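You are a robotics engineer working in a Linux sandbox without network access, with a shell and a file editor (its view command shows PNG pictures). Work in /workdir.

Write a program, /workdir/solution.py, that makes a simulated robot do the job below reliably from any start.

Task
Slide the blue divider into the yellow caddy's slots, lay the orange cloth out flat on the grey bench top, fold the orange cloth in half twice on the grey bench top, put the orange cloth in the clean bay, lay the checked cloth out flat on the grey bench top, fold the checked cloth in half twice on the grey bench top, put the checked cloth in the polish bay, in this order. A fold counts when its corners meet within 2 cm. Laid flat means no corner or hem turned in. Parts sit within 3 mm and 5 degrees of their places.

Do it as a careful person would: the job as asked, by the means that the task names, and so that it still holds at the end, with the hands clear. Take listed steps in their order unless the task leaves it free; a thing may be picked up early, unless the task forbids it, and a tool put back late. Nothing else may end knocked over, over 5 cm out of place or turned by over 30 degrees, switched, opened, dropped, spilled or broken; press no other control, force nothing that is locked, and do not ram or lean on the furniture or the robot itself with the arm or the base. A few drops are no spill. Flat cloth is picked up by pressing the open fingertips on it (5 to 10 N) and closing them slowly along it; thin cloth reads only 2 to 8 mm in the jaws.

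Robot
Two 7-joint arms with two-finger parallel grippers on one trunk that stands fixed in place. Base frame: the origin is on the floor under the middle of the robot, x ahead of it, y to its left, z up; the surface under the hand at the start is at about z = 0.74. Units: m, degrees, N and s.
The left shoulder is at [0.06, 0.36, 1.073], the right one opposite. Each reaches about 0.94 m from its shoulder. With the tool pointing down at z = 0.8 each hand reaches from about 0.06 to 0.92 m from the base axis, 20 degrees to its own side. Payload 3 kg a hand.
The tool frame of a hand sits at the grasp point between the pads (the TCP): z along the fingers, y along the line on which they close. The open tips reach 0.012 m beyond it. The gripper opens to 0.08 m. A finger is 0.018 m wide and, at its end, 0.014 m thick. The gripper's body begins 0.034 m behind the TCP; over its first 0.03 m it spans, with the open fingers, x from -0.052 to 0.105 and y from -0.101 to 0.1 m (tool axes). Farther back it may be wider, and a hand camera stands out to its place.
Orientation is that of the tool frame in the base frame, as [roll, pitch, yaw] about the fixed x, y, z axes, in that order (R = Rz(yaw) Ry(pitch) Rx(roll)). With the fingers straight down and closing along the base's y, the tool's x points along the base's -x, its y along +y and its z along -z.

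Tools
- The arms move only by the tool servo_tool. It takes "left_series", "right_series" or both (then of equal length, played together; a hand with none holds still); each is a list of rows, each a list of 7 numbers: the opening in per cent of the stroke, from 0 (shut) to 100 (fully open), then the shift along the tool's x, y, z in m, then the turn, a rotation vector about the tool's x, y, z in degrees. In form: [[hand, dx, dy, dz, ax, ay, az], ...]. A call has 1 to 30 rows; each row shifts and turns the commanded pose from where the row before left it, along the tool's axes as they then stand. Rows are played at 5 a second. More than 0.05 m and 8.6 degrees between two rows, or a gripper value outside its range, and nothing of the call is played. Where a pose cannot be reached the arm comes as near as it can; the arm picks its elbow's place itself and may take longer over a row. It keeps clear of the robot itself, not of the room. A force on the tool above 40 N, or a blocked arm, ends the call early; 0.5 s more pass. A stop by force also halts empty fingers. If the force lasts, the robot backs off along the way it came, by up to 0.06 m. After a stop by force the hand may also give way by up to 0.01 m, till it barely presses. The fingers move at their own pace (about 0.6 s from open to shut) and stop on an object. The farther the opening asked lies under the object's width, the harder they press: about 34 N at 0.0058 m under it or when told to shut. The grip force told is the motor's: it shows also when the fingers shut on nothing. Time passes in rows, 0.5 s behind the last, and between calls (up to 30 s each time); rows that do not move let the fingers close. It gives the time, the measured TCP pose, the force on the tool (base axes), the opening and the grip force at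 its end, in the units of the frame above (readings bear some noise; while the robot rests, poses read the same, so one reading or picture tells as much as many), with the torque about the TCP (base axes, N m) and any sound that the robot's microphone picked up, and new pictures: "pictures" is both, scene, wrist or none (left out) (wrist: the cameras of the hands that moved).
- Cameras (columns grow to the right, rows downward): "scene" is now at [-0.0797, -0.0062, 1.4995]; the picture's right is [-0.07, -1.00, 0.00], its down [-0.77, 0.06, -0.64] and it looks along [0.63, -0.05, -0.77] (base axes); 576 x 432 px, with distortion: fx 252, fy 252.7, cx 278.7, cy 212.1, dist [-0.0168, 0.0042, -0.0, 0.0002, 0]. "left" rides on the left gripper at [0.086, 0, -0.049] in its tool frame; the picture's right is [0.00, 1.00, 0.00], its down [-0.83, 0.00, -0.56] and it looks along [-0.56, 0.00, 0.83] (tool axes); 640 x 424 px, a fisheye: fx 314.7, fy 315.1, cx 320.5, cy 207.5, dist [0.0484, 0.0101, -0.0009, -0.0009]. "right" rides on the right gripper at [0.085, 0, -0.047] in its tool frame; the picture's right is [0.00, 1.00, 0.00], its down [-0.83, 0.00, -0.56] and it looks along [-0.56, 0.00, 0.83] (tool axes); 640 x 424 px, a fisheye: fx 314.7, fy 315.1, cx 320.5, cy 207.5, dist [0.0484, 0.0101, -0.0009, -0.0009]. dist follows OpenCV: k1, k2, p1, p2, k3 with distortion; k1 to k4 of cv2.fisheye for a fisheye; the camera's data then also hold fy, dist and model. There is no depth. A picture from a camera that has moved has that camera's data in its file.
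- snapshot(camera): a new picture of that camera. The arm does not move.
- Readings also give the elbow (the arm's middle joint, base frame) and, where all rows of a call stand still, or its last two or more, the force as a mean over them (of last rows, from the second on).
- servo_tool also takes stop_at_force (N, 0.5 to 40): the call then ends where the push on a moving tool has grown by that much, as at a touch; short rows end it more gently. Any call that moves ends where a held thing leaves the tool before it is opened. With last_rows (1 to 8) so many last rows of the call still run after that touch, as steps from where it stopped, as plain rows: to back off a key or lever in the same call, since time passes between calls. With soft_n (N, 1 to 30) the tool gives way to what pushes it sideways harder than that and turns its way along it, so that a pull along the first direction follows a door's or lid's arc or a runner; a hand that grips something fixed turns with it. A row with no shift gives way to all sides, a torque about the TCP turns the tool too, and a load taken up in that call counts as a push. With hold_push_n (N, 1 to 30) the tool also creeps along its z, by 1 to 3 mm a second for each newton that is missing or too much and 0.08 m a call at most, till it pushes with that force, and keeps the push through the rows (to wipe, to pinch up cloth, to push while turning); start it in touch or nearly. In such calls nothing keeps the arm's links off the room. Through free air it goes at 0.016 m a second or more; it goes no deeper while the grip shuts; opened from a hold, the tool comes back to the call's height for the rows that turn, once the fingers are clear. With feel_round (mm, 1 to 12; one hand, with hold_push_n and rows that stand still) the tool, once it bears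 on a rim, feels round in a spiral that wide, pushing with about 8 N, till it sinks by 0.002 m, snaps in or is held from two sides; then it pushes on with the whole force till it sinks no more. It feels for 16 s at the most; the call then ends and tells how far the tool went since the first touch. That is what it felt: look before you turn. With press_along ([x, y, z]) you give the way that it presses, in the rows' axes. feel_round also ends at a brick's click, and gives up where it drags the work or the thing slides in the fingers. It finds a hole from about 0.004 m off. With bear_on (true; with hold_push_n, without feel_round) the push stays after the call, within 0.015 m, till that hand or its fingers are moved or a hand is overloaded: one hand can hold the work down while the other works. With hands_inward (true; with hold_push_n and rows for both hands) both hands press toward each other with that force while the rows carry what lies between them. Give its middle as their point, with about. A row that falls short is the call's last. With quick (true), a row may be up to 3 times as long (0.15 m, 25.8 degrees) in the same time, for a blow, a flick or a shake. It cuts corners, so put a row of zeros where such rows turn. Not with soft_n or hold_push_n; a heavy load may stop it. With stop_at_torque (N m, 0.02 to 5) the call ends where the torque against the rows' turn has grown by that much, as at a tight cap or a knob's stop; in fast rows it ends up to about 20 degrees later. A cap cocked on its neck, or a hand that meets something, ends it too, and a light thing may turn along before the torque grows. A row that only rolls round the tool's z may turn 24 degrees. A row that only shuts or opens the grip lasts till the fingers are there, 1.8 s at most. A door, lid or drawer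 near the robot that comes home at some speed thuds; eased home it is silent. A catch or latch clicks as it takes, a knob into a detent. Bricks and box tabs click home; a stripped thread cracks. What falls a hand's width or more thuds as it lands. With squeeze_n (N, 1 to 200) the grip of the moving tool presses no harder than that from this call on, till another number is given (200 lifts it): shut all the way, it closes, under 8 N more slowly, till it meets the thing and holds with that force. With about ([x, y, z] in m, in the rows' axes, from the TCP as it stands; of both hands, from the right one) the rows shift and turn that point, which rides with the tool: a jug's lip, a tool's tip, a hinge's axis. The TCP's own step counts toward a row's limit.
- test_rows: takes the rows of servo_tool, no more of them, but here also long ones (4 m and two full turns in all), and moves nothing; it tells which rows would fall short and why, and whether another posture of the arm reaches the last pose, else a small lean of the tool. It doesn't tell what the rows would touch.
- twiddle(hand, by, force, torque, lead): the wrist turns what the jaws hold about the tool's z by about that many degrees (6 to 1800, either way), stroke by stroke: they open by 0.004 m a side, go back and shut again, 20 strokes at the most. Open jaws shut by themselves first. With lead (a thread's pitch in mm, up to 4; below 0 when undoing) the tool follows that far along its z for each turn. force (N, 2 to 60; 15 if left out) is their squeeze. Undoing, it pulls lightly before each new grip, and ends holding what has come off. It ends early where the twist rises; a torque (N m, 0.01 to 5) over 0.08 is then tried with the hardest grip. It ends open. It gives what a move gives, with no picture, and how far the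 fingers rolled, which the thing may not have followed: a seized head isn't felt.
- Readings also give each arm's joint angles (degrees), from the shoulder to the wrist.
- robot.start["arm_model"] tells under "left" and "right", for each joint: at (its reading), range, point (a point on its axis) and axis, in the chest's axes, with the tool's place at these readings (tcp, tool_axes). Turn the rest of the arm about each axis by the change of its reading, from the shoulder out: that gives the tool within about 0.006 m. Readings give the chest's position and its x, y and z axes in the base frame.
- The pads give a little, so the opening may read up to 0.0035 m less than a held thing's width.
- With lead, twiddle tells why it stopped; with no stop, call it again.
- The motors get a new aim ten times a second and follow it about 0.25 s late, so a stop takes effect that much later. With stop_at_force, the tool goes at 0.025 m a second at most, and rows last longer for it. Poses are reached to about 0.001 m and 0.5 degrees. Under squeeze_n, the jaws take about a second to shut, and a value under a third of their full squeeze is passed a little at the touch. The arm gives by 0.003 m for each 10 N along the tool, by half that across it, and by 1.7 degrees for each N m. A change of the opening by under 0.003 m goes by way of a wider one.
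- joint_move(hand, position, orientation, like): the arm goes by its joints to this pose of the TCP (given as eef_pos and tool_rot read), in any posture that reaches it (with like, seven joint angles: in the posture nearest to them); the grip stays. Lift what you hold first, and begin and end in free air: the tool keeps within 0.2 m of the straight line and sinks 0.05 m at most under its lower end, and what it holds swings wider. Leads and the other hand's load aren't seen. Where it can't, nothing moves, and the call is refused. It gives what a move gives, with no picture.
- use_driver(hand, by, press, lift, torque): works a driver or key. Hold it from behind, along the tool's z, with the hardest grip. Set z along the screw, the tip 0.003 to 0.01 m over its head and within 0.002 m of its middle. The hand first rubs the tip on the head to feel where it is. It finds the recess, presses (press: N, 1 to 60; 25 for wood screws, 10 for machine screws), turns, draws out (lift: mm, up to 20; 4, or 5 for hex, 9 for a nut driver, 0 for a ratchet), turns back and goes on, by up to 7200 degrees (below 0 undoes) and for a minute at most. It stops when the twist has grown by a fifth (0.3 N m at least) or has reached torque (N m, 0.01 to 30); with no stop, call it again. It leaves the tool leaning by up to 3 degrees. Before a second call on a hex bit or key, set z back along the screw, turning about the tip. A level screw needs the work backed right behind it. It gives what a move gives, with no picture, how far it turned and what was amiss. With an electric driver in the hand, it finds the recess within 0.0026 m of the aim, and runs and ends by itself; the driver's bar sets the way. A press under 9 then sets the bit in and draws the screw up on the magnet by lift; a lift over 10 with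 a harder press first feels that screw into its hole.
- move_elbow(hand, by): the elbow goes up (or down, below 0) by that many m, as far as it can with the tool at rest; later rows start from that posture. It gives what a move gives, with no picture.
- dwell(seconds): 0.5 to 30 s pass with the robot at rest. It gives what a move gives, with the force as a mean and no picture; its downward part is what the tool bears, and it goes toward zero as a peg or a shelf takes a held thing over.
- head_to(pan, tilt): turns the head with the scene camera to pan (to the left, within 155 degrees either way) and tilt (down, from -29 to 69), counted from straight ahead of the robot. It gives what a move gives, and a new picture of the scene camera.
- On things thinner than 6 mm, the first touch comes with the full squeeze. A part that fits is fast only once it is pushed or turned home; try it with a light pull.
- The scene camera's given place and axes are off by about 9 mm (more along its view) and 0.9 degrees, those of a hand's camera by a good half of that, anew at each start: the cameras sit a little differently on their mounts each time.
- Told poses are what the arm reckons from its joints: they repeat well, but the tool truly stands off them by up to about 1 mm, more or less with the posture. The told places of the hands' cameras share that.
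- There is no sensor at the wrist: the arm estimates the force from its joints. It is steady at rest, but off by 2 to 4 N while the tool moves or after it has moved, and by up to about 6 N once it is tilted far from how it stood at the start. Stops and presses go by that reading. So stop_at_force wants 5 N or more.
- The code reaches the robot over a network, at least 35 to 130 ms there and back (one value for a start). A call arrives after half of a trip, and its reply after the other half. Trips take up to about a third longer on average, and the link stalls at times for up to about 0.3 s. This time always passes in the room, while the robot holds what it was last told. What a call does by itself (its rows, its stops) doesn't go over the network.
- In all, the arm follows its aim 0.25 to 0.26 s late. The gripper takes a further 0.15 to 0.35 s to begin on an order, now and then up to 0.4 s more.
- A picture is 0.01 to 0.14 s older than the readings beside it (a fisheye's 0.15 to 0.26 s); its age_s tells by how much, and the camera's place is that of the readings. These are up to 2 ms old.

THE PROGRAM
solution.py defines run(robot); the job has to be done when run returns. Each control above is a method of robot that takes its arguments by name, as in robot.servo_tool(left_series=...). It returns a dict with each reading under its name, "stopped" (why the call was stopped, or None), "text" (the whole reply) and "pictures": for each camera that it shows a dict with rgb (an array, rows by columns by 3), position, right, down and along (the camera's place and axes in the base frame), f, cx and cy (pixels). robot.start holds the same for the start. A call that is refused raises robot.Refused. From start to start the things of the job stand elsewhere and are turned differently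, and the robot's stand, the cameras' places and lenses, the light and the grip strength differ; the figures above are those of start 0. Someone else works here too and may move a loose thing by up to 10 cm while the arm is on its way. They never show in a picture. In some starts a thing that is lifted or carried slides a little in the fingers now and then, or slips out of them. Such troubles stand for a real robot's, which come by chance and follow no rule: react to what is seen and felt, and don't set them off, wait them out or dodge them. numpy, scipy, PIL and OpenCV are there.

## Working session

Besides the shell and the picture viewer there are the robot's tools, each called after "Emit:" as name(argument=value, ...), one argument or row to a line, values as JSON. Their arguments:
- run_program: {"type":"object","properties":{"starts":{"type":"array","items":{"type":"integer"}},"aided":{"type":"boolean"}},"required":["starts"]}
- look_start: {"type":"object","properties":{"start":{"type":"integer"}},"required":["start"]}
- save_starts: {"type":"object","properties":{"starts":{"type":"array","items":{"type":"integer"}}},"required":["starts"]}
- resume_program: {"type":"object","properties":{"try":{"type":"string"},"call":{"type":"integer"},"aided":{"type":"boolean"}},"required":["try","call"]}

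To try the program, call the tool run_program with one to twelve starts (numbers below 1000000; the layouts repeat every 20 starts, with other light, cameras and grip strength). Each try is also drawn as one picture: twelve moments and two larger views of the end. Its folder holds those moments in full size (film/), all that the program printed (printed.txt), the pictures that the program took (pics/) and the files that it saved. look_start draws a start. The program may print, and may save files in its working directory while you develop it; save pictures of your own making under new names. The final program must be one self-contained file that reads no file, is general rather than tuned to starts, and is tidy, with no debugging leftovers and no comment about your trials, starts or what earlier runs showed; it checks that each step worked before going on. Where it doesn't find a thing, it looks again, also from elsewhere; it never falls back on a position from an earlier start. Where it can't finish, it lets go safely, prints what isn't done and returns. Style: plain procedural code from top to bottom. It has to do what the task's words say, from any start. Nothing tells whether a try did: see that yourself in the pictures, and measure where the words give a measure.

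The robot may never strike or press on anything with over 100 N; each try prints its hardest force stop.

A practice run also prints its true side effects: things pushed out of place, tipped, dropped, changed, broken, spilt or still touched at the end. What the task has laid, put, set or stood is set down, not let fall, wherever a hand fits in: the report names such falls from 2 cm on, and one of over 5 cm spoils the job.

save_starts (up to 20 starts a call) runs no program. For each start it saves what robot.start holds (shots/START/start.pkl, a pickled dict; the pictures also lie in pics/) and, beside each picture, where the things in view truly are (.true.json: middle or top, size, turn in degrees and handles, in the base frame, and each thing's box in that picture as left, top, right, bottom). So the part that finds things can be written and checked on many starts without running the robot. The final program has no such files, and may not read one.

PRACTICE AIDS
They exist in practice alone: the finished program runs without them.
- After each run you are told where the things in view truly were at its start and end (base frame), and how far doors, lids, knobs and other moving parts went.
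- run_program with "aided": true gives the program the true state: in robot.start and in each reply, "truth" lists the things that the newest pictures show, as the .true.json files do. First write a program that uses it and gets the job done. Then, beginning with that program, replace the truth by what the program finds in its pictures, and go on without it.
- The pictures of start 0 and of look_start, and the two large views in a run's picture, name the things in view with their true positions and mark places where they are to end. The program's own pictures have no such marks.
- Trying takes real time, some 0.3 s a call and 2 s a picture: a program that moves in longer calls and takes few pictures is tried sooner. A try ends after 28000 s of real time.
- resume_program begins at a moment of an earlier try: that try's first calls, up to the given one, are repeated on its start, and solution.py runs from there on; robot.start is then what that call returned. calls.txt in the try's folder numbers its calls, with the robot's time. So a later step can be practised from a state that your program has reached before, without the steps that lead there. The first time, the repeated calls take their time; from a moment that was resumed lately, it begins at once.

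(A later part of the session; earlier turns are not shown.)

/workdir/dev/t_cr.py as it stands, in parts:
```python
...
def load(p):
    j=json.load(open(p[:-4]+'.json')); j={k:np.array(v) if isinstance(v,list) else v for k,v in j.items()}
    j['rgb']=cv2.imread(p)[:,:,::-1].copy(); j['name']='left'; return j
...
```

```bash
cd /workdir && python3 dev/t_line.py 068 2>&1 | cut -c1-420; echo; python3 dev/t_line.py 067 2>&1 | cut -c1-900
```

```text
200 VV 4:.30V 5:.31P[3.3/7] 6:.67P[2.6/2.6] 7:.93[2/2]H0 8:.69S 9:.97 <F1[2/2] 10:ok3> <F2[7]d[4.4] 11:ok8>[5.2][4.4] STOWED12 ##CHECKED 313## t=313 

201 VV 4:.30V 5:.30P[4.4/0] 6:.31P[9/2] 7:.62P[3.1/2] 8:.68 9:.70P[2.9/2.6] 10:.74[2/6]H2 11:.75S 12:.96 <F1[2/2] 13:ok7> <F2[3.4]d[4.2] 14:ok17>[5.2][4.2] STOWED12 ##CHECKED 372## t=372 

202 VV 4:.31V 5:.38P[2/4.3] 6:.90*^[2/2]H2 7:.82S 8:.97 <F1[2/2] 9:ok4> <F2[6]d[3.9] 10:ok9>[2.9][3.9] STOWED13 ##CHECKED 275## t=275 

203 VV 4:.30V 5:.31P[2/3.6] 6:.49P[2/3.3] 7:.97 8:.98[2/2]H0 9:.70S 10:.98 <F1[2/2] 11:ok5> <F2[3.3]d[3.9] 12:ok12>[2.7][3.9] STOWED13 ##CHECKED 325## t=325 

204 VV 4:.30V 5:.32P[4.0/6] 6:.53P[4.0/2] 7:.63P[2.6/2] 8:.70P[3.6/2] 9:.70P[2/2] 10:.80 11:.79[3.4/2]H2 12:.85S t=312 

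205 VV 4:.30V 5:.31P[2/5.0] 6:.58P[2/2]H9 7:.83S 8:.98 <F1[2/2] 9:ok4> <F2[3.2]d[4.0] 10:ok9>[3.6][4.0] STOWED14 ##CHECKED 273## t=273 

206 VV 4:.29V 5:.31P[2.7/2] 6:.60P[3.4/3.0] 7:.75 8:.75[3.8/2]H0 9:.40P****[18/10]! 10:.81P***[2.7/2] 11:.92^[2/11]H0 t=299 

207 VV 4:.29V 5:.31P[3.9/2] 6:.53P[4.4/2] 7:.62P^[2.8/2] 8:.69P[3.0/2] 9:.61 10:.62P[11/3.0]H9 11:.73S 12:.95[2/2]H0 t=322 

208 VV 4:.29V 5:.31P[2/0] 6:.32P[2/0] 7:.33 8:.35P[0/3.2] 9:.36P[2.7/2.9] 10:.69P[2/2]H9 11:.79S 12:.95^[10/2]H0 13:.76S t=300 

209 VV 4:.29V 5:.31P[2.9/3.8] 6:.51 7:.55P[2.7/2] 8:.86 9:.83^[2/2]H2 10:.62S 11:.98 <F1^[2/2] 12:ok4> <F2[3.4]d[10] 13:BAD97> U.30D[2] t=302 

210 VV 4:.28V 5:.38P[2/2] 6:.82 7:.84[2/10]H0 8:.55S*~ 9:.58S*~ 10:.65S*~ 11:.78S 12:.89~ 13:.89^[2/2]H0 14:.67S*~ t=307 

211 VV 4:.29V 5:.31P^[3.0/2] 6:.55P[4.8/2] 7:.62 8:.62P[2/3.0]H9 9:.75S 10:.96[2/2]H0 11:.63S 12:.65P[2.7/2]H9 13:.62S 14:.98 <F1[2/2] 15:ok3> <F2[3.0]d[4.2] 16:ok11>[2.7][3.9] STOWED13 ##CHECKED 419## t=419 


136  ##DIVIDER 55##^[4.1] 3:.28P[3.6/2] 4:.72P[2/10] 5:.85 6:.85[0/2]H2 7:.84[0/2]H2 8:.82[6/4.1]H2 9:.70S 10:.83P[7/4.3] 11:.77^[2/2]H2 12:.73S 13:.98 <F1[2/2] 14:ok11> <F2[6]d[5.0] 15:ok9>[4.3][4.8] STOWED15 ##ORANGE 479## 16:.18D[8] 17:.20P[4.3/5.3] 18:.77[6/10]H2 19:.78S 20:.97[8/2]H0 21:.76S 22:.98 <F1[2/2] 23:ok4> <F2[7]d[3.8] 24:ok10>[4.8][4.1] STOWED10 ##CHECKED 765## t=765 

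137  ##DIVIDER 54##[7] 3:.28P[2/2] 4:.76[2/3.8]H2 5:.67S 6:.88 7:.86[10/0]H2 8:.83[2/2.6]H0 9:.84S 10:.84[2/10]H0 11:.79*~ 12:.78P[2/2] 13:.94^[2/2]H0 14:.72S 15:.99[2/2]H0 16:.70S 17:.98[2/2]H0 18:.72S 19:.71P^[3.7/2.9] 20:.76[2/2]H2 21:.77S 22:.97 23:.95P[2/2] 24:.94[2/10]H2 25:.74S 26:.98 <F1[2/2] 27:ok5> <F2~[3.2]d[4.2] 28:ok17>[3.7][3.8] STOWED12 FETCH[6] 31:.14D[6] 32:.15D[2] 33:.20D[4.6] 34:.27P^[4.2/3.0] 35:.38P[3.7/2] 36:.77D[1] 37:.77D[2] 38:.37P[3.0/2] 39:.72P^[3.0/2] 40:.78 41:.78^[3.8/3.0]H0 42:.64S 43:.64P[3.5/5.4] 44:.62 45:.62P[2/2.6] 46:.80P[3.0/2.9] 47:.84 48:.84[9/2]H2 49:.62S 50:.97[2/9]H0 51:.73S 52:.98 <F1[2/2] 53:ok11> <F2~[3.4]d[7] 54:ok24>[3.8][3.4] STOWED13 ##ORANGE 1493## 55:.15D[3.8]~! 56:.19D[4.3] 57:.25P[2/4.2] 58:.58 59:.59P[2.6/2.7] 60:.58 61:.60P[3.2/3.4] 62:.56 63:.60D[3.2] 64:.36P[2/2] 65:.86 66:.86[2.7/3.0]H0 67:.74S 68:.68P[2.6/2.6] 69:.72[2.6/2]H2 70

138  ##DIVIDER 54##[7] 3:.28P~[2.8/2] 4:.79[3.7/6]H2 5:.73S 6:.98 <F1[4.8/2]R U.94 8:.94[8/2]H0 9:.80S 10:.79[7/5.3]H2 11:.71 12:.91[2.8/2]H0 13:.77 14:.73P[10/2] 15:.87^[2/2]H2 16:.74S 17:.97 <F1[2/2] 18:ok3> <F2[3.7]d[11] 19:BAD89> U.29D[4.6] 21:.44P[2.8/5.3] 22:.72 23:.74[5.3/2]H2 24:.72S 25:.97[8/2]H0 26:.70S 27:.99 <F1[2/2] 28:ok3> <F2[7]d[5.1] 29:ok10>[3.9][3.9] STOWED10 ##ORANGE 825## 30:.21D[3.5] 31:.23P[6/3.7] 32:.38P[3.0/3.9] 33:.43P^[3.0/2] 34:.79[6/2]H2 35:.75S 36:.96 <F1[2/2] 37:ok20> <F2[7]d[3.9] 38:ok10>[4.6][4.1] STOWED22 ##CHECKED 1136## t=1136 

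139  ##DIVIDER 102##[4.4] 3:.28P[2.9/2] 4:.69P[2/2] 5:.84 6:.85[0/3.0]H2 7:.83^[0/3.1]H2 8:.81[4.6/3.1]H2 9:.64S 10:.99[2/2]H0 11:.72S 12:.99 <F1[2/2] 13:ok10> <F2[3.7]d[4.6] 14:ok10>[3.6][4.1] STOWED13 ##ORANGE 468## 15:.22D[3.7] 16:.22P^[3.8/3.8] 17:.24P[2.6/3.5] 18:.40 19:.41P[2/2.9] 20:.35P[2/2.6] 21:.80 22:.85[2/2]H2 23:.72S 24:.96[2/2.8]H0 25:.70S 26:.98 <F1[2/2.8] 27:ok18> <F2[3.7]d[4.3] 28:BAD29> U.27D[3.8] 30:.37P[2.9/2] 31:.63 32:.63P^[2.6/4.1] 33:.66 34:.65P[2.6/8] 35:.79[3.2/3.2]H2 36:.72S 37:.96^[2/2]H0 38:.68S 39:.98 <F1[2.8/2.8] 40:ok18> <F2[3.8]d[3.8] 41:BAD34> U.27D[4.6] 43:.17P[2/6] 44:.23P^^^[3.5/3.2] 45:.21P[4.9/11] 46:.19P[5.0/4.6] 47:.30P[3.5/3.8] 48:.31P^[2.9/2.9] 49:.44P[3.1/8] 50:.48P[4.1/2.6] 51:.54P[2/2] 52:.83[2.6/10]H2 53:.74S 54:.99 <F1[2/2] 55:ok12> <F2[3.6]d[4.1] 56:BAD34> U.27D[3.8] 58:.39P^[3.2/2.6] 59:.55P[2/2.8] 60:.96[2.6/2]H0 61:.75S 62:.79[3.4/3.7]H

140  ##DIVIDER 58##[7] 3:.29P[3.2/2] 4:.76[2/2]H2 5:.73S 6:.97[2/2]H0 7:.71S 8:.99 <F1[2/2] 9:ok4> <F2[3.2]d[4.8] 10:ok19>[3.2][3.6] STOWED12 ##ORANGE 355## 11:.17D[7] 12:.19P[4.0/3.4] 13:.34P[6/2] 14:.62 15:.65P[2/2] 16:.94[2/2]H0 17:.73S 18:.97 <F1[2/2] 19:ok12> <F2[3.2]d[4.0] 20:ok23>[3.6][3.6] STOWED11 ##CHECKED 663## t=663 

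141  ##DIVIDER 55##[3.1] 3:.30P^[2/2] 4:.79[9/2]H2 5:.75S 6:.98[10/2]H0 7:.69S 8:.99 <F1[2/2] 9:ok7> <F2[3.2]d[6] 10:ok28>[3.2][3.4] STOWED29 ##ORANGE 350## 11:.16D^[4.3] 12:.20D[3.8] 13:.25P[4.1/2] 14:.43P**[4.9/2] 15:.75 16:.75*[2/2]H2 17:.76S 18:.96^[2/2.9]H0 19:.67S 20:.98 <F1[2/2] 21:BAD17> U.51**[2/8] 23:.53D[2] 24:.50P[8/2] 25:.70P[2/2] 26:.96[2/2]H0 27:.70S 28:.98 <F1[2/2] 29:ok10> <F2[3.4]d[4.1] 30:BAD22> U.26D[4.0] 32:.14P^^^[2/6] 33:.15P^[4.9/6] 34:.17P^^[6/6] 35:.17P[7/5.4] 36:.15P[9/5.0] 37:.15D[4.0] 38:.19D[4.3] 39:.18D[3.6] 40:.39P~[2/2] 41:.86^[2/2]H2 42:.81S 43:.96[2/2]H0 44:.70S 45:.98 <F1[2/2] 46:ok7> <F2[3.8]d[5.4] 47:ok20>[3.6][3.6] STOWED15 ##CHECKED 1436## t=1436 

142  ##DIVIDER 57##[8] 3:.28P[2/2] 4:.72P[2/9] 5:.97*^[2/2.9]H2 6:.74S 7:.99[2/2]H0 8:.70S 9:.99 <F1[2/2] 10:ok15> <F2[3.4]d[3.6] 11:BAD31> U.26D[4.3] 13:.22P[3.8/3.6] 14:.22P[2/3.4] 15:.62P[3.6/2] 16:.89*[2/2]H2 17:.70S 18:.98 <F1[2/2] 19:ok15> <F2[6]d[3.8] 20:BAD17> U.26D[3.8] 22:.24P[6/2] 23:.17P*[9/2.9] 24:.26P[2/3.8] 25:.28P^^[7/3.8]^~! 26:.18D[3.1]^~! 27:.21D[8] 28:.32P[3.6/3.1] 29:.26P[2/2.6] 30:.46P^[2/2] 31:.76[2/2]H2 32:.70S 33:.93[2/2]H0 34:.70S 35:.98[2/2]H0 36:.69S 37:.98 <F1[2/2] 38:ok10> <F2[4.8]d[3.8] 39:ok21>[4.1][3.4] STOWED34 ##ORANGE 1167## 40:.17D[4.8] 41:.24D[7] 42:.21D[4.3] 43:.32D[3.4] 44:.43~ 45:.44P^[3.8/2.9] 46:.44 47:.44P[4.1/2] 48:.84[2/2.9]H2 49:.78S 50:.96[2/2.9]H0 51:.79S 52:.98 <F1[2/2] 53:ok17> <F2[6]d[5.3] 54:BAD29> U.27D[4.3] 56:.35P[2.9/2.9] 57:.45P[4.1/2] 58:.86[2/2]H2 59:.78S 60:.96^[2.6/2]H0 61:.83S 62:.80[4.8/8]H2 63:.59 64:.96^[2.6/2]H0 65:.84S 6

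143  ##DIVIDER 56##[6] 3:.28P[3.0/2] 4:.73[4.6/2]H2 5:.72S 6:.98[8/5.3]H0 7:.69S 8:.98 <F1[2/2] 9:ok5> <F2[3.3]d[4.0] 10:BAD28> U.26D[4.6] 12:.21D[4.6] 13:.15P[3.3/7] 14:.18P[9/3.0] 15:.75[2/5.3]H2 16:.72S 17:.96 <F1[2/2] 18:ok6> <F2[6]d[4.0] 19:ok22>[4.3][3.6] STOWED17 ##ORANGE 589## 20:.17D[8] 21:.20D[11] 22:.38P[3.3/2.6] 23:.43 24:.45P[2/9] 25:.80[4.6/6]H2 26:.78S 27:.96[2/2]H0 28:.71S 29:.97 <F1[2/2] 30:ok6> <F2[7]R 31:ok5>[6]d[3.0] 32:BAD28> U.25D[7] 34:.42P[3.6/8] 35:.32P*[3.3/2.6] 36:.29P*[3.0/2] 37:.30P[3.3/2] 38:.30P*[3.3/2] 39:.30 40:.31D[4.0] 41:.38P**[3.3/3.0] 42:.88*[2/2]H2 43:.74S 44:.95 45:.93 46:.93[2/2]H0 47:.71S 48:.96[7/6]^~!H0 49:.84P[2.6/6] 50:.93[2/2]H0 51:.81S 52:.78[3.3/11]H2 53:.73 54:.95 55:.96P[3.0/2.6] 56:.90^[2/2]H2 57:.77S 58:.97[2/5.3]H0 59:.77S 60:.74^[2/2]H0 61:.80S 62:.78[9/3.0]H2 63:.86S 64:.97 65:.96P[2/7] 66:.92[2/7]H0 67:.75S 68:.72[3.6/2]H2 69:.68 7

144  ##DIVIDER 142##[6] 3:.28P~[3.1/2.6] 4:.73[2/2]H2 5:.76S 6:.97[2/10]H0 7:.72S 8:.99 <F1[2/2] 9:ok3> <F2[3.6]d[12] 10:ok18>[5.4][4.3] STOWED12 ##ORANGE 434## 11:.22D[3.7] 12:.26P[3.6/3.2] 13:.46 14:.47P[2.6/2.6] 15:.89*[2.6/2.6]H2 16:.72S 17:.97[8/2]H0 18:.83S 19:.81^[2.6/3.2]H2 20:.62S 21:.99[4.6/4.4]H0 22:.73S 23:.99^[2.6/2]H0 24:.72S 25:.99 <F1[2/2] 26:ok25> <F2~[4.8]d[4.1] 27:ok28>[4.8][3.9] STOWED28 ##CHECKED 927## t=927 

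145  ##DIVIDER 57##[6] 3:.28P~[2.9/2] 4:.83[2/2]H2 5:.76S 6:.98 <F1[2/2] 7:ok2> <F2[3.6]d[7] 8:ok24>[3.8][3.6] STOWED14 ##ORANGE 308## 9:.25D[3.8] 10:.38P[3.6/2] 11:.44 12:.45P[8/2] 13:.82 14:.81^[2/2]H0 15:.75S 16:.69P[2.6/2] 17:.94[2/11]H0 18:.79S 19:.73[10/12]H2 20:.90S 21:.83[4.6/2]H0 22:.89S 23:.83[2/3.8]H2 24:.89S 25:.99 <F1[2.9/2.9] 26:ok14> <F2[6]d[8] 27:BAD41> U.27D[4.6] 29:.32P[4.3/5.3] FETCH[8] 31:.22P[3.8/9] 32:.34P[7/8] 33:.60P[2/2] 34:.92[2/2]H0 35:.84S 36:.77[4.3/4.3]H2 37:.58S 38:.97[2.9/2.9]H0 39:.75S 40:.97 <F1[2/2] 41:ok9> <F2[5.0]d[4.3] 42:ok10>[3.8][4.3] STOWED15 ##CHECKED 1280## t=1280 

146  ##DIVIDER 57##[6] 3:.28P~[3.3/7] 4:.76[2/2]H2 5:.77S 6:.98[4.8/2]H0 7:.75S 8:.74[6/3.7]^~!H2 9:.62P[2/2] 10:.95^[2/2]H0 11:.74S 12:.73P[2/3.1] 13:.96[2/2]H0 14:.74S 15:.74[2/2]H0 16:.73*[2/2]H0 17:.73**[6/8]H2 18:.71S 19:.73P[2.6/2] 20:.94*[2/2]H2 21:.75S 22:.98[5.1/2]H0 23:.73S 24:.73[4.8/2]H0 25:.73***[4.2/8]H2 26:.61S 27:.99 <F1[2/2] 28:ok20> <F2[6]d[2]d[2]d[2] 29:BAD27> U.35D[4.2] 31:.31P[6/3.3] 32:.67P[6/5.3] 33:.94[5.1/2]H0 34:.79S 35:.78[11/11]H2 36:.81S 37:.79[8/11]^~!H2 38:.66 39:.68P[4.2/2] 40:.75P[9/2] 41:.95 42:.96 <F1[5.3/2]R U.95 44:.95[2.6/6]H0 45:.74S 46:.98[2/2]H0 47:.72S 48:.98 <F1[2/4.8]R U.93 50:.93[2/2.6]H0 51:.73S 52:.99[2/2]H0 53:.72S 54:.98 <F1[2/2] 55:ok4> <F2[7]d[4.2] 56:ok18>[6][4.2] STOWED14 ##ORANGE 1588## 57:.24D[7] 58:.34P[2/2] 59:.71 60:.71P[2/2.6] 61:.97[2.9/10]H0 62:.78S 63:.99 <F1[2/2] 64:ok8> <F2[5.3]d[8] 65:ok22>[6][4.0] STOWED27 ##CHECKED 1862##

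147  ##DIVIDER 102##[5.2] 3:.28P[3.2/2] 4:.77*[2/2]H2 5:.73S 6:.97[2/2]H0 7:.73S 8:.99 <F1[2/2] 9:ok5> <F2~[3.2]d[4.4] 10:ok25>[3.6][3.2] STOWED15 ##ORANGE 393## 11:.17D[4.8] 12:.27P[2/2.8] 13:.45P[0/3.2] 14:.45P[0/3.2] 15:.46P[0/2] 16:.45P[0/2.8] 17:.45P[0/3.2] 18:.43D[3.2] 19:.26P[3.6/3.6] 20:.36P[4.4/3.6] 21:.36D[2] 22:.37P[2/2] 23:.54P[2/2] 24:.93[2/2]H0 25:.82S 26:.77^[2.8/2]H2 27:.78*~ 28:.74 29:.96P^[2.8/2] 30:.93[3.2/3.2]H0 31:.83S 32:.79[2.8/3.6]H2 33:.58S*~ 34:.77S 35:.97 <F1[2/2] 36:ok11> <F2~[3.2]d[3.6] 37:BAD24> U.26D[3.6] 39:.24P[2.8/2.8] 40:.26P[4.0/2.8] 41:.32D[3.2] 42:.35 43:.35P[2.8/4.8] 44:.44P[2.8/2] 45:.58P^[2/2] 46:.95^[2/2]H0 47:.76S 48:.97[2/2]H0 49:.73S 50:.98^[2/2]H0 51:.75S 52:.98[2/2]H0 53:.72S 54:.98 55:.94P[2/2] 56:.94 57:.94[2/2]H0 58:.76S 59:.97[2/2]H0 60:.76S 61:.98[2/2]H0 62:.72S 63:.97P^[2/2.8] 64:.93[2/3.2]H0 65:.79S 66:.74*[3.2/3.2]H2 67:.56S*~ 68:.70
```

```bash
cd /workdir && for s in 136 140 147; do grep -o "t=[0-9]*([0-9]*)" runs/067_start$s/log.txt | awk 'NR%40==1' | tr '\n' ' '; echo; done; nproc; cat runs/068_start210/log.txt | cut -c1-260 | sed -n 1,200p | grep -n -A14 "^slide" | head -90
```

```text
t=40(93) t=291(956) t=536(2447) 
t=42(90) t=292(960) t=528(2265) 
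t=39(88) t=308(892) t=555(2080) t=792(3332) t=1032(4227) t=1274(5294) t=1536(5977) t=1792(6506) 
2
53:slide
54-   straighten right [-3.7, -15.2, 34.9, 123.1, -12.1, 81.5, -57.6]
55-touch #73 t=182(742) | L [0.4038, -0.1265, 0.754] F[-0.5, -0.5, 3.5] w19.5 | R [0.3771, -0.3409, 0.7561] F[-2.7, 0.5, 8.8] w19.9 elb 0.28 [-1, 16, 3, 158, 0, 20, 3]
56-   STOP call 74 stopped in row 7 (right hand): the force on the tool passed its limit at 40 N (the readings are from after the stop); the commanded pose is now the me
57-   SHORT [[0.274, 0.0, 0.002, 0.0, 0.0, 0.1], [0.274, 0.001, 0.002, 0.0, 0.0, 0.0]] stopped in row 7 (right hand): the force on the tool passed its limit at 40 N (the readings are from after the stop); the commanded pose is now the measured one
58-slid #74 t=183(753) | L [0.4184, -0.1268, 0.7541] F[0.7, -1.3, 1.6] w19.5 | R [0.392, -0.3401, 0.7565] F[-1.2, -0.5, 4.8] w19.9 elb 0.28 [-1, 17, 3, 156, -1, 22, 3]
59-look09 #77 t=189(770) elb 0.33 [13, 11, 17, 95, -24, 87, -56]
60-    seen che [[209, -338, 645], [230, -80, 667], [438, -112, 742], [406, -332, 743]] open 0.63 top 0.747 sides [260, 223, 222, 220]
61-state checked share 0.58 stalled 1 open 0.63
62:slide
63-touch #79 t=197(783) | L [0.422, -0.1255, 0.7543] F[0.6, -1.1, 1.8] w19.9 | R [0.3878, -0.3391, 0.7562] F[-2.4, -0.4, 7.0] w20.3 elb 0.28 [0, 17, 3, 156, 0, 22, 3]
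64-   STOP call 80 stopped in row 8 (right hand): the force on the tool passed its limit at 40 N (the readings are from after the stop); the commanded pose is now the me
65-   SHORT [[0.248, 0.0, 0.002, 0.0, 0.0, 0.0], [0.248, 0.001, 0.002, 0.1, 0.3, 0.1]] stopped in row 8 (right hand): the force on the tool passed its limit at 40 N (the readings are from after the stop); the commanded pose is now the measured one
66-slid #80 t=199(797) | L [0.4468, -0.1259, 0.7544] F[0.2, -1.8, 1.0] w19.9 | R [0.4122, -0.3383, 0.7567] F[-0.5, -0.6, 4.3] w20.3 elb 0.28 [0, 19, 3, 152, 0, 24, 3]
67-look10 #83 t=204(814) elb 0.33 [13, 11, 17, 96, -24, 86, -56]
68-    seen che [[199, -324, 675], [227, -73, 698], [465, -111, 742], [430, -331, 743]] open 0.72 top 0.747 sides [254, 245, 223, 241]
69-state checked share 0.65 stalled 1 open 0.72
70:slide
71-touch #85 t=213(833) | L [0.4468, -0.128, 0.7541] F[-1.0, -1.9, 2.9] w20.3 | R [0.4122, -0.3371, 0.7567] F[-1.0, 0.5, 4.7] w20.7 elb 0.29 [0, 19, 3, 152, 0, 24, 3]
72-   STOP call 86 stopped in row 9 (right hand): the force on the tool passed its limit at 40 N (the readings are from after the stop); the commanded pose is now the me
73-   SHORT [[0.215, 0.0, 0.002, 0.0, 0.0, 0.0], [0.213, 0.001, 0.002, 0.1, 0.1, 0.1]] stopped in row 9 (right hand): the force on the tool passed its limit at 40 N (the readings are from after the stop); the commanded pose is now the measured one
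74-slid #86 t=215(852) | L [0.479, -0.1279, 0.7543] F[0.1, -2.3, 1.5] w20.3 | R [0.4466, -0.3361, 0.7567] F[-0.4, -0.5, 3.7] w10.9 elb 0.29 [0, 22, 3, 146, 0, 27, 3]
75-look11 #89 t=220(869) elb 0.33 [13, 9, 17, 99, -23, 86, -55]
76-    seen che [[199, -296, 717], [235, -67, 741], [501, -112, 742], [465, -330, 744]] open 0.85 top 0.747 sides [233, 270, 221, 270]
77-state checked share 0.78 stalled 1 open 0.85
78:slide
79-touch #91 t=229(887) | L [0.4829, -0.1261, 0.7541] F[-0.2, -1.1, 4.2] w19.5 | R [0.4436, -0.335, 0.7561] F[-1.8, -0.8, 6.0] w20.3 elb 0.29 [1, 21, 2, 147, 0, 27, 4]
80-slid #92 t=234(914) | L [0.6942, -0.1248, 0.754] F[0.3, -0.7, 5.0] w19.5 | R [0.6561, -0.335, 0.756] F[-3.9, -0.2, 10.1] w20.3 elb 0.29 [1, 44, 2, 102, -1, 50, 3]
81-look12 #95 t=239(927) elb 0.33 [13, 7, 18, 101, -22, 86, -55]
82-    seen che [[413, -320, 775], [442, -68, 748], [713, -111, 742], [677, -330, 743]] open 0.92 top 0.775 sides [255, 274, 222, 266]
83-state checked share 0.89 stalled 1 open 0.92
84-hems [34.  4. 25.  3.] [29.  9. 17.  9.]
85-try hem 1 off true [26. 14.]
86-turn -85
87-touch #97 t=247(942) | L [0.5077, -0.1183, 0.7539] F[-0.2, -1.8, 1.9] w20.3 | R [0.6006, -0.3074, 0.7546] F[-1.7, -1.5, 5.9] w20.3 elb 0.27 [-5, 34, 9, 126, -14, 21, -100]
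88-   SHORT [[0.007, 0.009, 0.001, 4.7, 0.0, 0.2], [0.0, 0.0, 0.001, 0.2, 0.1, 0.5]] stops so far: 3, the hardest at 40 N
89-slid #98 t=251(978) | L [0.6643, -0.162, 0.7536] F[0.1, -0.1, 6.4] w20.3 | R [0.4907, -0.2798, 0.7541] F[1.1, -2.6, 5.4] w19.9 elb 0.33 [17, 25, -4, 146, 12, 10, -30]
90-look13 #101 t=256(993) elb 0.33 [29, 6, -1, 103, -21, 84, -57]
91-    seen che [[443, -105, 773], [703, -88, 748], [705, -362, 742], [482, -359, 743]] open 0.9 top 0.773 sides [262, 274, 223, 259]
92-state checked share 0.89 stalled 0 open 0.9
--
104:slide
105-   straighten right [13.5, -13.2, 19.3, 123.2, -16.1, 82.6, -54.3]
106-touch #119 t=305(1191) | L [0.407, -0.1077, 0.7541] F[1.3, -1.9, 4.4] w19.9 | R [0.4095, -0.345, 0.7559] F[-2.9, 0.0, 4.1] w20.3 elb 0.28 [-1, 19, 3, 153, -1, 23, 3]
107-   STOP call 120 stopped in row 7 (right hand): the force on the tool passed its limit at 40 N (the readings are from after the stop); the commanded pose is now the me
108-   SHORT [[0.255, 0.001, 0.001, 0.0, 0.1, 0.1], [0.255, 0.001, 0.002, 0.0, 0.1, 0.0]] stopped in row 7 (right hand): the force on the tool passed its limit at 40 N (the readings are from after the stop); the commanded pose is now the measured one
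109-slid #120 t=307(1197) | L [0.4218, -0.1091, 0.754] F[-0.8, -2.6, 3.5] w19.9 | R [0.4236, -0.3442, 0.756] F[0.3, 0.3, 1.9] w20.3 elb 0.28 [-1, 20, 3, 150, -1, 25, 3]
```

```bash
cd /workdir && diff -r src dev/src_068; ls -la --time-style=full-iso src dev/src_068 | head -30; ls dev | tr '\n' ' '
```

```text
dev/src_068:
total 84
drwxr-xr-x 2 agent agent  4096 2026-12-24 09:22:53.660501163 +0000 .
drwxr-xr-x 8 agent agent  4096 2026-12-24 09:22:53.655945598 +0000 ..
-rw-r--r-- 1 agent agent  7078 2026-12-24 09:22:53.660240729 +0000 10_motion.py
-rw-r--r-- 1 agent agent 15389 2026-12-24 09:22:53.660316032 +0000 20_vision.py
-rw-r--r-- 1 agent agent  7407 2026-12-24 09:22:53.660360953 +0000 30_divider.py
-rw-r--r-- 1 agent agent  7144 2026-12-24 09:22:53.660543910 +0000 40_cloth.py
-rw-r--r-- 1 agent agent  7080 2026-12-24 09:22:53.660429338 +0000 50_handling.py
-rw-r--r-- 1 agent agent 12224 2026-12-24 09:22:53.660464829 +0000 60_flat.py
-rw-r--r-- 1 agent agent 10483 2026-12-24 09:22:53.660501163 +0000 70_fold.py
-rw-r--r-- 1 agent agent  1123 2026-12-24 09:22:53.660400402 +0000 90_run.py

src:
total 84
drwxr-xr-x  2 agent agent  4096 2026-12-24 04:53:56.718461557 +0000 .
drwxr-xr-x 10 agent agent  4096 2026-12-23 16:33:33.414665291 +0000 ..
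-rw-r--r--  1 agent agent  7078 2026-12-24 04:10:09.530973319 +0000 10_motion.py
-rw-r--r--  1 agent agent 15389 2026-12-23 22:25:23.381117736 +0000 20_vision.py
-rw-r--r--  1 agent agent  7407 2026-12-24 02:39:37.877478039 +0000 30_divider.py
-rw-r--r--  1 agent agent  7144 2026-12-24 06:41:39.062901535 +0000 40_cloth.py
-rw-r--r--  1 agent agent  7080 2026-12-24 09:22:09.371086073 +0000 50_handling.py
-rw-r--r--  1 agent agent 12224 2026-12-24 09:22:37.428209283 +0000 60_flat.py
-rw-r--r--  1 agent agent 10483 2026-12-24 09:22:09.370386963 +0000 70_fold.py
-rw-r--r--  1 agent agent  1123 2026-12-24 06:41:39.063845347 +0000 90_run.py
aid.py b.sh base.py e1.py e2.py e3.py e4.py fake.py fake2.py fake3.py fake4.py hm.sh lint.py m2.py mkres.py mont.py old2_40_cloth.py old3_40_cloth.py old4_40_cloth.py old5_40_cloth.py old6_40_cloth.py old7_40_cloth.py old_30_divider.py old_40_cloth.py pa.sh pb.sh pm.py r.sh res.py res_old.py rounds.pkl sl.sh sr.sh src_035 src_045 src_059 src_062 src_067 src_068 t_ap.py t_av.py t_cal.py t_col.py t_cr.py t_div.py t_div2.py t_dv.py t_ear.py t_end.py t_f1.py t_f2.py t_f3.py t_f4.py t_f5.py t_f6.py t_fit.py t_fit2.py t_fit3.py t_fl.py t_fl2.py t_flat.py t_fold.py t_g.py t_geo.py t_grid.py t_h.py t_held.py t_hem.py t_kind.py t_lab.py t_line.py t_low.py t_off.py t_pair.py t_pick.py t_pr.py t_pv.py t_res.py t_rounds.py t_short.py t_sing.py t_smoke.py t_sq.py t_st2.py t_st3.py t_stop.py t_stop2.py t_stow.py t_tips.py t_tops.py t_var.py t_w.py t_zoom.py tips.pkl tools.py vis.py x10.py x11.py x12.py x13.py x14.py x15.py x16.py x17.py x18.py x19.py x20.py x21.py x22.py x23.py x24.py x25.py x26.py x27.py x28.py x29.py x30.py x31.py x32.py x33.py x34.py x35.py x36.py x37.py x7.py x8.py x9.py 
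```

```bash
cd /workdir && cat dev/t_tops.py | head -40; grep -n -A8 "look05\|look06\|look08" runs/068_start208/log.txt | cut -c1-250 | head -50; grep -n -A7 "look13\|look14" runs/067_start147/log.txt | cut -c1-250
```

```text
import sys,cv2,numpy as np
T=[]
for a in sys.argv[2:]:
    st,r=a.split(':'); lo,hi=(r.split('-')+[r])[:2] if '-' in r else (r,r)
    for k in range(int(lo),int(hi)+1):
        im=cv2.imread('/workdir/runs/%s_start%s/top%02d.png'%(sys.argv[1],st,k))
        im=im[:,60:440].copy(); cv2.putText(im,'%s/%d'%(st,k),(5,20),0,0.6,(255,255,255),2); T.append(im)
while len(T)%4: T.append(T[0]*0)
cv2.imwrite('/workdir/view/m.png',np.vstack([np.hstack(T[i:i+4]) for i in range(0,len(T),4)]))
23:look05 #40 t=81(302) elb 0.31 [42, 9, -10, 98, -19, 86, -55]
24-    seen che [[629, -249, 741], [659, -128, 745], [548, -67, 741], [502, -240, 741]] open 0.32 top 0.782 sides [125, 127, 179, 127]
25-state checked share 0.31 stalled 0 open 0.32
26-score 2.82
27-pair [ 0.544 -0.07 ] [ 0.504 -0.237] off true [5. 3.]
28-touch #42 t=87(320) | L [0.5382, -0.0878, 0.7565] F[-0.9, 0.3, 6.8] w40.0 | R [0.5164, -0.2226, 0.7556] F[-1.2, 1.0, 3.8] w39.9 elb 0.31 [23, 28, -3, 139, 28, 12, -88]
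29-pinch #43 t=96(384) | L [0.5392, -0.0877, 0.7566] F[1.7, 0.3, 8.3] w2.5 | R [0.5177, -0.2223, 0.755] F[0.0, -1.3, 8.0] w0.0 elb 0.31 [23, 28, -3, 139, 28, 12, -88]
30:look06 #47 t=101(405) elb 0.32 [43, 13, -11, 93, -18, 88, -55]
31-    seen che [[621, -258, 743], [662, -131, 745], [549, -65, 741], [496, -241, 742]] open 0.33 top 0.787 sides [133, 131, 184, 126]
32-state checked share 0.32 stalled 0 open 0.33
33-score 2.72
34-pair [ 0.548 -0.07 ] [ 0.498 -0.238] off true [5. 4.]
35-touch #49 t=109(419) | L [0.5388, -0.0854, 0.7568] F[0.8, 1.3, 2.9] w39.6 | R [0.5105, -0.225, 0.755] F[-0.5, 0.5, 2.3] w40.5 elb 0.32 [24, 27, -5, 140, 22, 12, -80]
36-pinch #50 t=115(456) | L [0.5392, -0.0858, 0.7563] F[-0.8, 0.1, 7.3] w2.5 | R [0.5112, -0.2249, 0.7547] F[-0.8, -0.3, 6.1] w0.0 elb 0.32 [24, 27, -5, 140, 22, 12, -80]
37-look07 #54 t=120(477) elb 0.32 [41, 12, -9, 94, -19, 87, -55]
38-    seen che [[615, -260, 741], [664, -135, 745], [569, -71, 741], [490, -238, 742]] open 0.34 top 0.788 sides [134, 115, 185, 127]
--
44:look08 #62 t=140(553) elb 0.30 [26, 11, 7, 96, -21, 88, -54]
45-    seen che [[515, -244, 741], [648, -248, 745], [672, -142, 741], [479, -117, 742]] open 0.36 top 0.779 sides [133, 109, 195, 132]
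46-state checked share 0.35 stalled 2 open 0.36
47-score 3.17
48-pair [ 0.666 -0.143] [ 0.545 -0.299] off true [ 6. 63.]
49-touch #64 t=147(571) | L [0.6519, -0.1373, 0.7564] F[-0.3, 0.1, 3.8] w40.0 | R [0.5453, -0.2807, 0.7546] F[-0.5, -0.6, 4.1] w39.8 elb 0.27 [10, 29, -1, 136, 2, 15, -45]
50-pinch #65 t=152(611) | L [0.6524, -0.1372, 0.7562] F[-1.0, -0.3, 9.1] w0.0 | R [0.5458, -0.2805, 0.7545] F[-0.9, 0.4, 8.6] w3.2 elb 0.27 [10, 29, -1, 136, 2, 14, -46]
51-look09 #69 t=158(635) elb 0.29 [23, 7, 8, 100, -21, 86, -55]
52-    seen che [[515, -243, 741], [651, -253, 745], [675, -142, 741], [487, -106, 742]] open 0.38 top 0.782 sides [136, 114, 191, 140]
141:look13 #218 t=453(1685) elb 0.31 [29, 12, 5, 94, -21, 88, -53]
142-    seen che [[705, -261, 743], [569, -68, 741], [645, -8, 760], [685, -61, 751]] open 0.46 top 0.773 sides [236, 99, 67, 201]
143-state checked share 0.45 stalled 0 open 0.46
144-pair score 3.99 fingers False [ 0.57  -0.072] [ 0.707 -0.272] off true [ 4. 11.]
145-touch #220 t=459(1700) | L [0.5844, -0.084, 0.7548] F[-0.4, -0.3, 5.9] w40.0 | R [0.6957, -0.2508, 0.7537] F[-0.3, 0.2, 3.8] w40.0 elb 0.26 [5, 45, 5, 103, -6, 32, -110]
146-pinch #221 t=467(1752) | L [0.5853, -0.0841, 0.7546] F[1.2, -0.8, 9.1] w0.0 | R [0.6973, -0.2495, 0.7536] F[2.0, 0.0, 7.7] w3.2 elb 0.26 [5, 45, 5, 102, -6, 33, -109]
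147:look14 #225 t=473(1773) elb 0.35 [32, 28, 0, 70, -20, 95, -57]
148-    seen che [[702, -258, 745], [560, -71, 742], [643, -14, 758], [685, -67, 748]] open 0.46 top 0.775 sides [235, 102, 68, 192]
149-state checked share 0.45 stalled 0 open 0.46
150-pair score 3.92 fingers False [ 0.564 -0.073] [ 0.701 -0.272] off true [ 4. 14.]
151-touch #227 t=479(1783) | L [0.5751, -0.0861, 0.7546] F[0.2, -0.8, 5.9] w40.0 | R [0.693, -0.2501, 0.7542] F[-0.2, 1.4, 3.2] w40.0 elb 0.26 [5, 44, 5, 103, -7, 33, -111]
152-pinch #228 t=485(1814) | L [0.577, -0.0859, 0.7545] F[2.0, 0.0, 7.9] w0.0 | R [0.6931, -0.2502, 0.7539] F[-1.0, -0.2, 8.0] w3.2 elb 0.26 [4, 44, 6, 103, -7, 32, -111]
153-look15 #232 t=491(1836) elb 0.34 [30, 27, 3, 72, -21, 95, -56]
154-    seen che [[698, -265, 743], [556, -74, 742], [641, -15, 758], [683, -71, 742]] open 0.47 top 0.774 sides [238, 105, 72, 195]
```

```bash
cd /workdir && python3 dev/t_tops.py 068 208:5-9 204:6-10 207:6-10 && python3 - <<'E'
import pickle
d=pickle.load(open('/workdir/runs/068_start200/top11.pkl','rb'));print(d['truth'])
E
```

```text
{'name': 'checked cloth', 'centre': [0.481, -0.038, 0.744], 'corners': [[0.408, -0.103, 0.741], [0.544, -0.116, 0.748], [0.56, 0.017, 0.748], [0.423, 0.035, 0.742]], 'top_z': 0.757, 'own_corners': [[0.423, 0.031, 0.748], [0.426, 0.03, 0.741], [0.423, 0.035, 0.742], [0.423, 0.035, 0.747]], 'lies_open': 0.26}
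```

View /workdir/view/m.png

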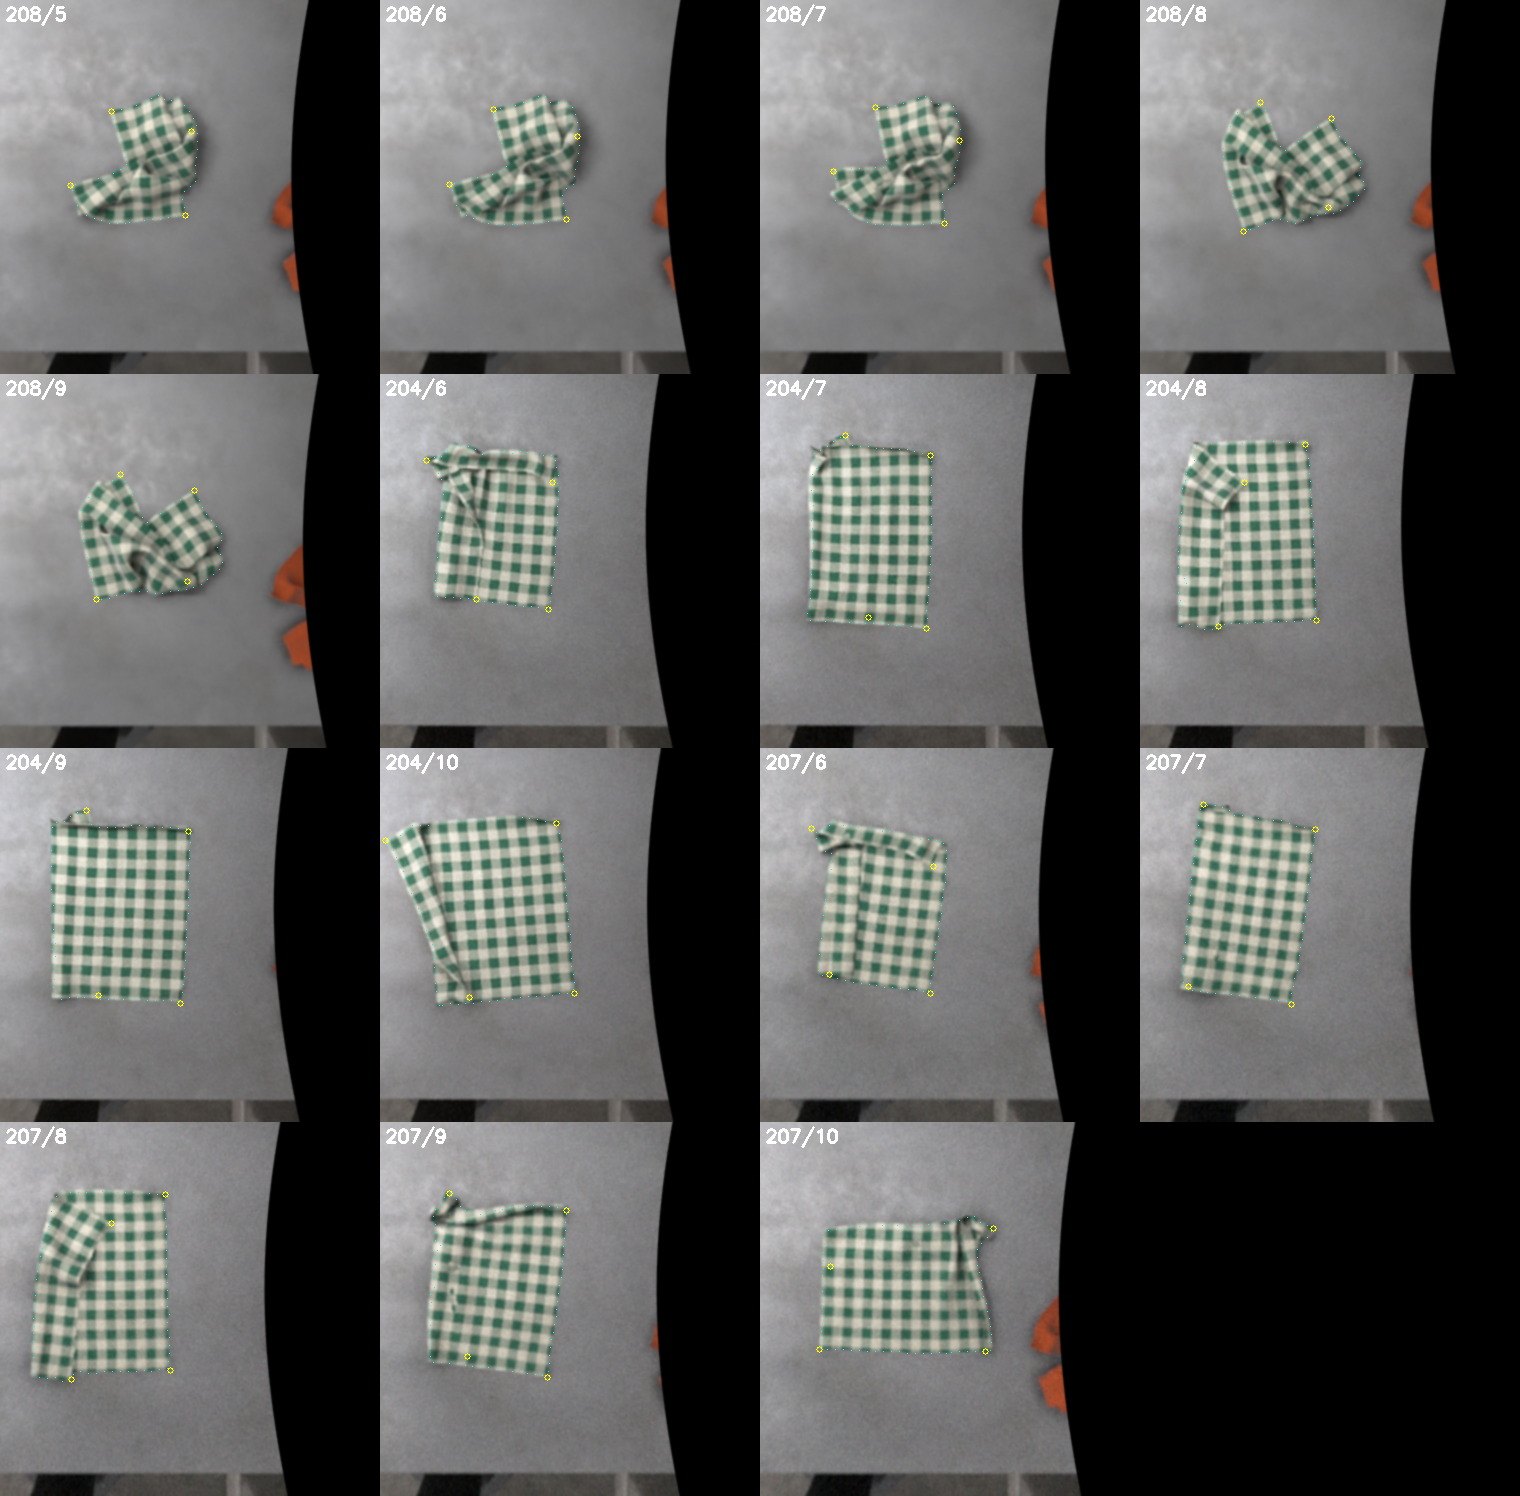

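```bash
cd /workdir && cat dev/t_sq.py | head -40; cat dev/t_f3.py | head -40; python3 dev/t_f3.py 068; python3 dev/t_f6.py 068
```

```text
# close-ups of the folded squares: python3 t_sq.py RUN [bad]
import sys,glob,pickle,json,os,re,numpy as np,cv2
G={}; exec(''.join(l for f in sorted(glob.glob('/workdir/src/[0-8]*.py')) for l in open(f) if '#DEV' not in l),G); W=G['W']
ims=[]
for f in sorted(glob.glob('/workdir/runs/%s_start*/log.txt'%sys.argv[1])):
    L=open(f).read().split('\n'); d=os.path.dirname(f)
    for i,l in enumerate(L):
        if l.startswith('look'): n=l[4:6]
        if l.startswith('FOLDED') and int(re.search(r'quad \[ *(\d+)',l).group(1))<200 and int(re.search(r'quad \[ *\d+\.? +(\d+)',l).group(1))<200:
            if len(sys.argv)>2 and 'True' in l: continue
            p=pickle.load(open(d+'/top%s.pkl'%n,'rb')); W.update(p['W']); o=p['outline']; x,y=(o.min(0)+o.max(0))/2; c=0.00068
            v,_=G['top_view'](W['picture'],(x-0.095,x+0.095),(y-0.095,y+0.095),0.745,c); v=np.clip(v*(130/np.median(v)),0,255).astype(np.uint8)[:,:,::-1].copy()
            if p['truth']:
                for q in p['truth']['own_corners']: cv2.circle(v,(int((q[1]-y+0.095)/c),int((q[0]-x+0.095)/c)),2,(255,0,255),-1)
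            v=v[::-1,::-1].copy(); cv2.putText(v,d[-3:]+':'+n+' '+l.split()[1][0]+' '+l.split()[-1],(3,14),0,0.5,(0,255,255),1); ims.append(v[:279,:279])
while len(ims)%6: ims.append(ims[0]*0)
cv2.imwrite('/workdir/view/m.png',np.vstack([np.hstack(ims[i:i+6]) for i in range(0,len(ims),6)]))
# corner offsets through fold 2 and the stow, in the cloth's own axes: u = crease2 -> near hem, v = crease1 -> hem side; layers sorted
import sys,re,glob,json,numpy as np
def C(l): return np.array(json.loads(re.search(r'(\[\[.*?\]\])',l).group(1)),float)
for f in sorted(glob.glob('/workdir/runs/%s_start*/log.txt'%sys.argv[1])):
    L=open(f).read().split('\n'); st=re.search(r'start(\d+)',f).group(1); last=None; order=None
    for i,l in enumerate(L):
        if l.strip().startswith('seen'): last=C(l)
        if l.startswith('FOLDED') and 'PAIRS [' in l:
            p=[float(x) for x in re.search(r'PAIRS \[(.*)\]',l).group(1).split()]
            if p[5]>200:
                c=last; far=np.argsort(-c[:,0])[:2]; near=np.argsort(-c[:,0])[2:]
                top=lambda ix:ix[np.argsort(-c[ix,2])]
                far,near=top(far),top(near); order=[near[0],near[1],far[1],far[0]]
                a=np.radians(35); U=np.array([np.cos(a),np.sin(a)]); V=np.array([-np.sin(a),np.cos(a)])
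                strip='strip(top-bot) near u%+3.0f v%+3.0f far u%+3.0f v%+3.0f'%(-(c[near[0]]-c[near[1]])[:2]@U,(c[near[0]]-c[near[1]])[:2]@V,(c[far[0]]-c[far[1]])[:2]@U,(c[far[0]]-c[far[1]])[:2]@V)
            else:
                c=last[order]; d=c-np.median(c,0)
                print(st,strip,'| fold',' '.join('(%+3.0f,%+3.0f,%2.0f)'%(-x[0],x[1],z-740) for x,z in zip(d,c[:,2])),'max %2.0f'%p[5],l.split()[1],re.search(r'quad \[(.*?)\]',l).group(1).replace('.',''))
        for tag in ('edge','stowed'):
            if l.strip().startswith(tag+' ') and order is not None:
                c=C(l)[order]; d=c-np.median(c,0)
                if tag=='edge': uv=np.column_stack([-d[:,0],d[:,1]])
                else: s=1 if 'ora' in l else -1; uv=np.column_stack([s*d[:,1],s*d[:,0]])
                extra=re.search(r' w([\d.]+)',L[i-1]).group(1) if tag=='edge' else L[i+1][:45]
                print(' '*47,'%-6s'%tag,' '.join('(%+3.0f,%+3.0f,%2.0f)'%(*x,z-740) for x,z in zip(uv,c[:,2])),'max %2.0f'%max(np.linalg.norm(a-b) for a in c for b in c),extra)
200 strip(top-bot) near u +1 v -3 far u -2 v -2 | fold ( -0, -2, 8) ( -0, +2, 7) ( -0, +2, 2) ( -3, -3, 1) max  8 True 137 140 136 141
                                                edge   ( +2, -2, 7) ( +0, +2, 5) ( -0, +2, 2) ( -6, -2, 1) max  9 4.4
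                                                stowed ( +6, -2, 6) ( -4, -2, 6) ( -4, +2,11) ( +4, +2,11) max 12 STOWED [134. 137.] out [83. 86.] area 0.94 PA
201 strip(top-bot) near u +1 v +2 far u -2 v +0 | fold ( -2, -2,16) ( +3, -6, 8) ( +2, +2, 7) (-10, +2, 1) max 17 True 133 140 141 143
                                                edge   ( -1, -0,14) ( +1, -6, 7) ( +1, +0, 6) (-12, +2, 1) max 17 4.2
                                                stowed ( +6, -4, 5) ( -4, -4, 7) ( -4, +4, 8) ( +4, +4,13) max 12 STOWED [137. 139.] out [81. 82.] area 0.96 PA
202 strip(top-bot) near u -1 v +3 far u +1 v +1 | fold ( -0, +2, 9) ( +3, -2, 5) ( -0, +2, 3) ( -4, -2, 1) max  9 True 137 138 138 142
                                                edge   ( +1, +2, 7) ( +1, -2, 4) ( -1, +2, 3) ( -7, -2, 1) max 11 3.9
                                                stowed ( +2, -4, 5) ( -3, -5, 6) ( -2, +4, 9) ( +3, +5,12) max 13 STOWED [139. 137.] out [79. 80.] area 0.96 PA
203 strip(top-bot) near u -2 v -0 far u +1 v +4 | fold ( -0, +0,12) ( +3, +0, 6) ( -0, -1, 2) ( -4, +1, 1) max 12 True 135 141 141 141
                                                edge   ( +2, +2, 9) ( +2, -0, 6) ( -2, -2, 2) ( -6, +0, 1) max 11 3.9
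                                                stowed ( +1, -3, 6) ( -4, -6, 7) ( -1, +3, 8) ( +2, +6, 8) max 13 STOWED [138. 137.] out [79. 82.] area 0.95 PA
205 strip(top-bot) near u +1 v -1 far u -2 v +2 | fold ( -2, +0, 6) ( +4, -2, 5) ( +2, -0, 2) ( -4, +0, 1) max  9 True 136 136 142 145
                                                edge   ( -0, +0, 7) ( +4, -3, 6) ( +0, +0, 2) ( -6, +0, 1) max 11 4.0
                                                stowed (+12, -2, 5) ( -0, -4, 5) ( -2, +2, 7) ( +0, +4,10) max 14 STOWED [138. 139.] out [73. 74.] area 0.96 PA
209 strip(top-bot) near u -2 v -3 far u -4 v +1 | fold (-15,+30, 1) (+15,-36,19) (+26,-30, 1) (-30,+49, 5) max 97 False 134 175 179 125
211 strip(top-bot) near u -2 v +2 far u +1 v -2 | fold ( -2, +2, 9) ( +2, -2,10) ( +4, -2, 1) ( -4, +2, 1) max 11 True 137 141 138 140
                                                edge   ( -0, +4, 8) ( +0, -1, 9) ( +2, -3, 1) ( -6, +1, 1) max 10 3.9
                                                stowed ( +4, -0, 5) ( -2, -4, 5) ( -4, +0, 7) ( +2, +8, 9) max 13 STOWED [138. 139.] out [79. 82.] area 0.97 PA
068 200 che ['6.7', '4.4'] | gath u +140 -135 v  +8  +8 | drag u +120 -118 v  -7  -2 | clos u +111 -107 v  -4  +1 | hang 14 8.
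068 201 che ['3.4', '4.2'] | gath u +138 -132 v  +8  +6 | drag u +112 -111 v  -1  -1 | clos u  +97 -105 v  +2  -1 | hang 23 17.
068 202 che ['5.5', '3.9'] | gath u +136 -137 v +10  +5 | drag u +121 -122 v  -8  -7 | clos u +109 -108 v  -3  -1 | hang 29 9.
068 203 che ['3.3', '3.9'] | gath u +138 -133 v  +5  +5 | drag u +121 -119 v -12  -6 | clos u +109 -106 v  -6  -2 | hang 22 12.
068 205 che ['3.2', '4.0'] | gath u +138 -137 v +13  +8 | drag u +117 -123 v  -3  -7 | clos u +109 -108 v  +0  -1 | hang 23 9.
068 209 che ['3.4', '9.9'] | gath u +138 -135 v +12  +8 | drag u +131 -131 v -21 -19 | clos u +119 -125 v -14 -16 | hang 62 97.
068 211 che ['3.0', '4.2'] | gath u +138 -136 v  +9  +7 | drag u +123 -115 v -13  -2 | clos u +111 -106 v  -6  +1 | hang 16 11.
```

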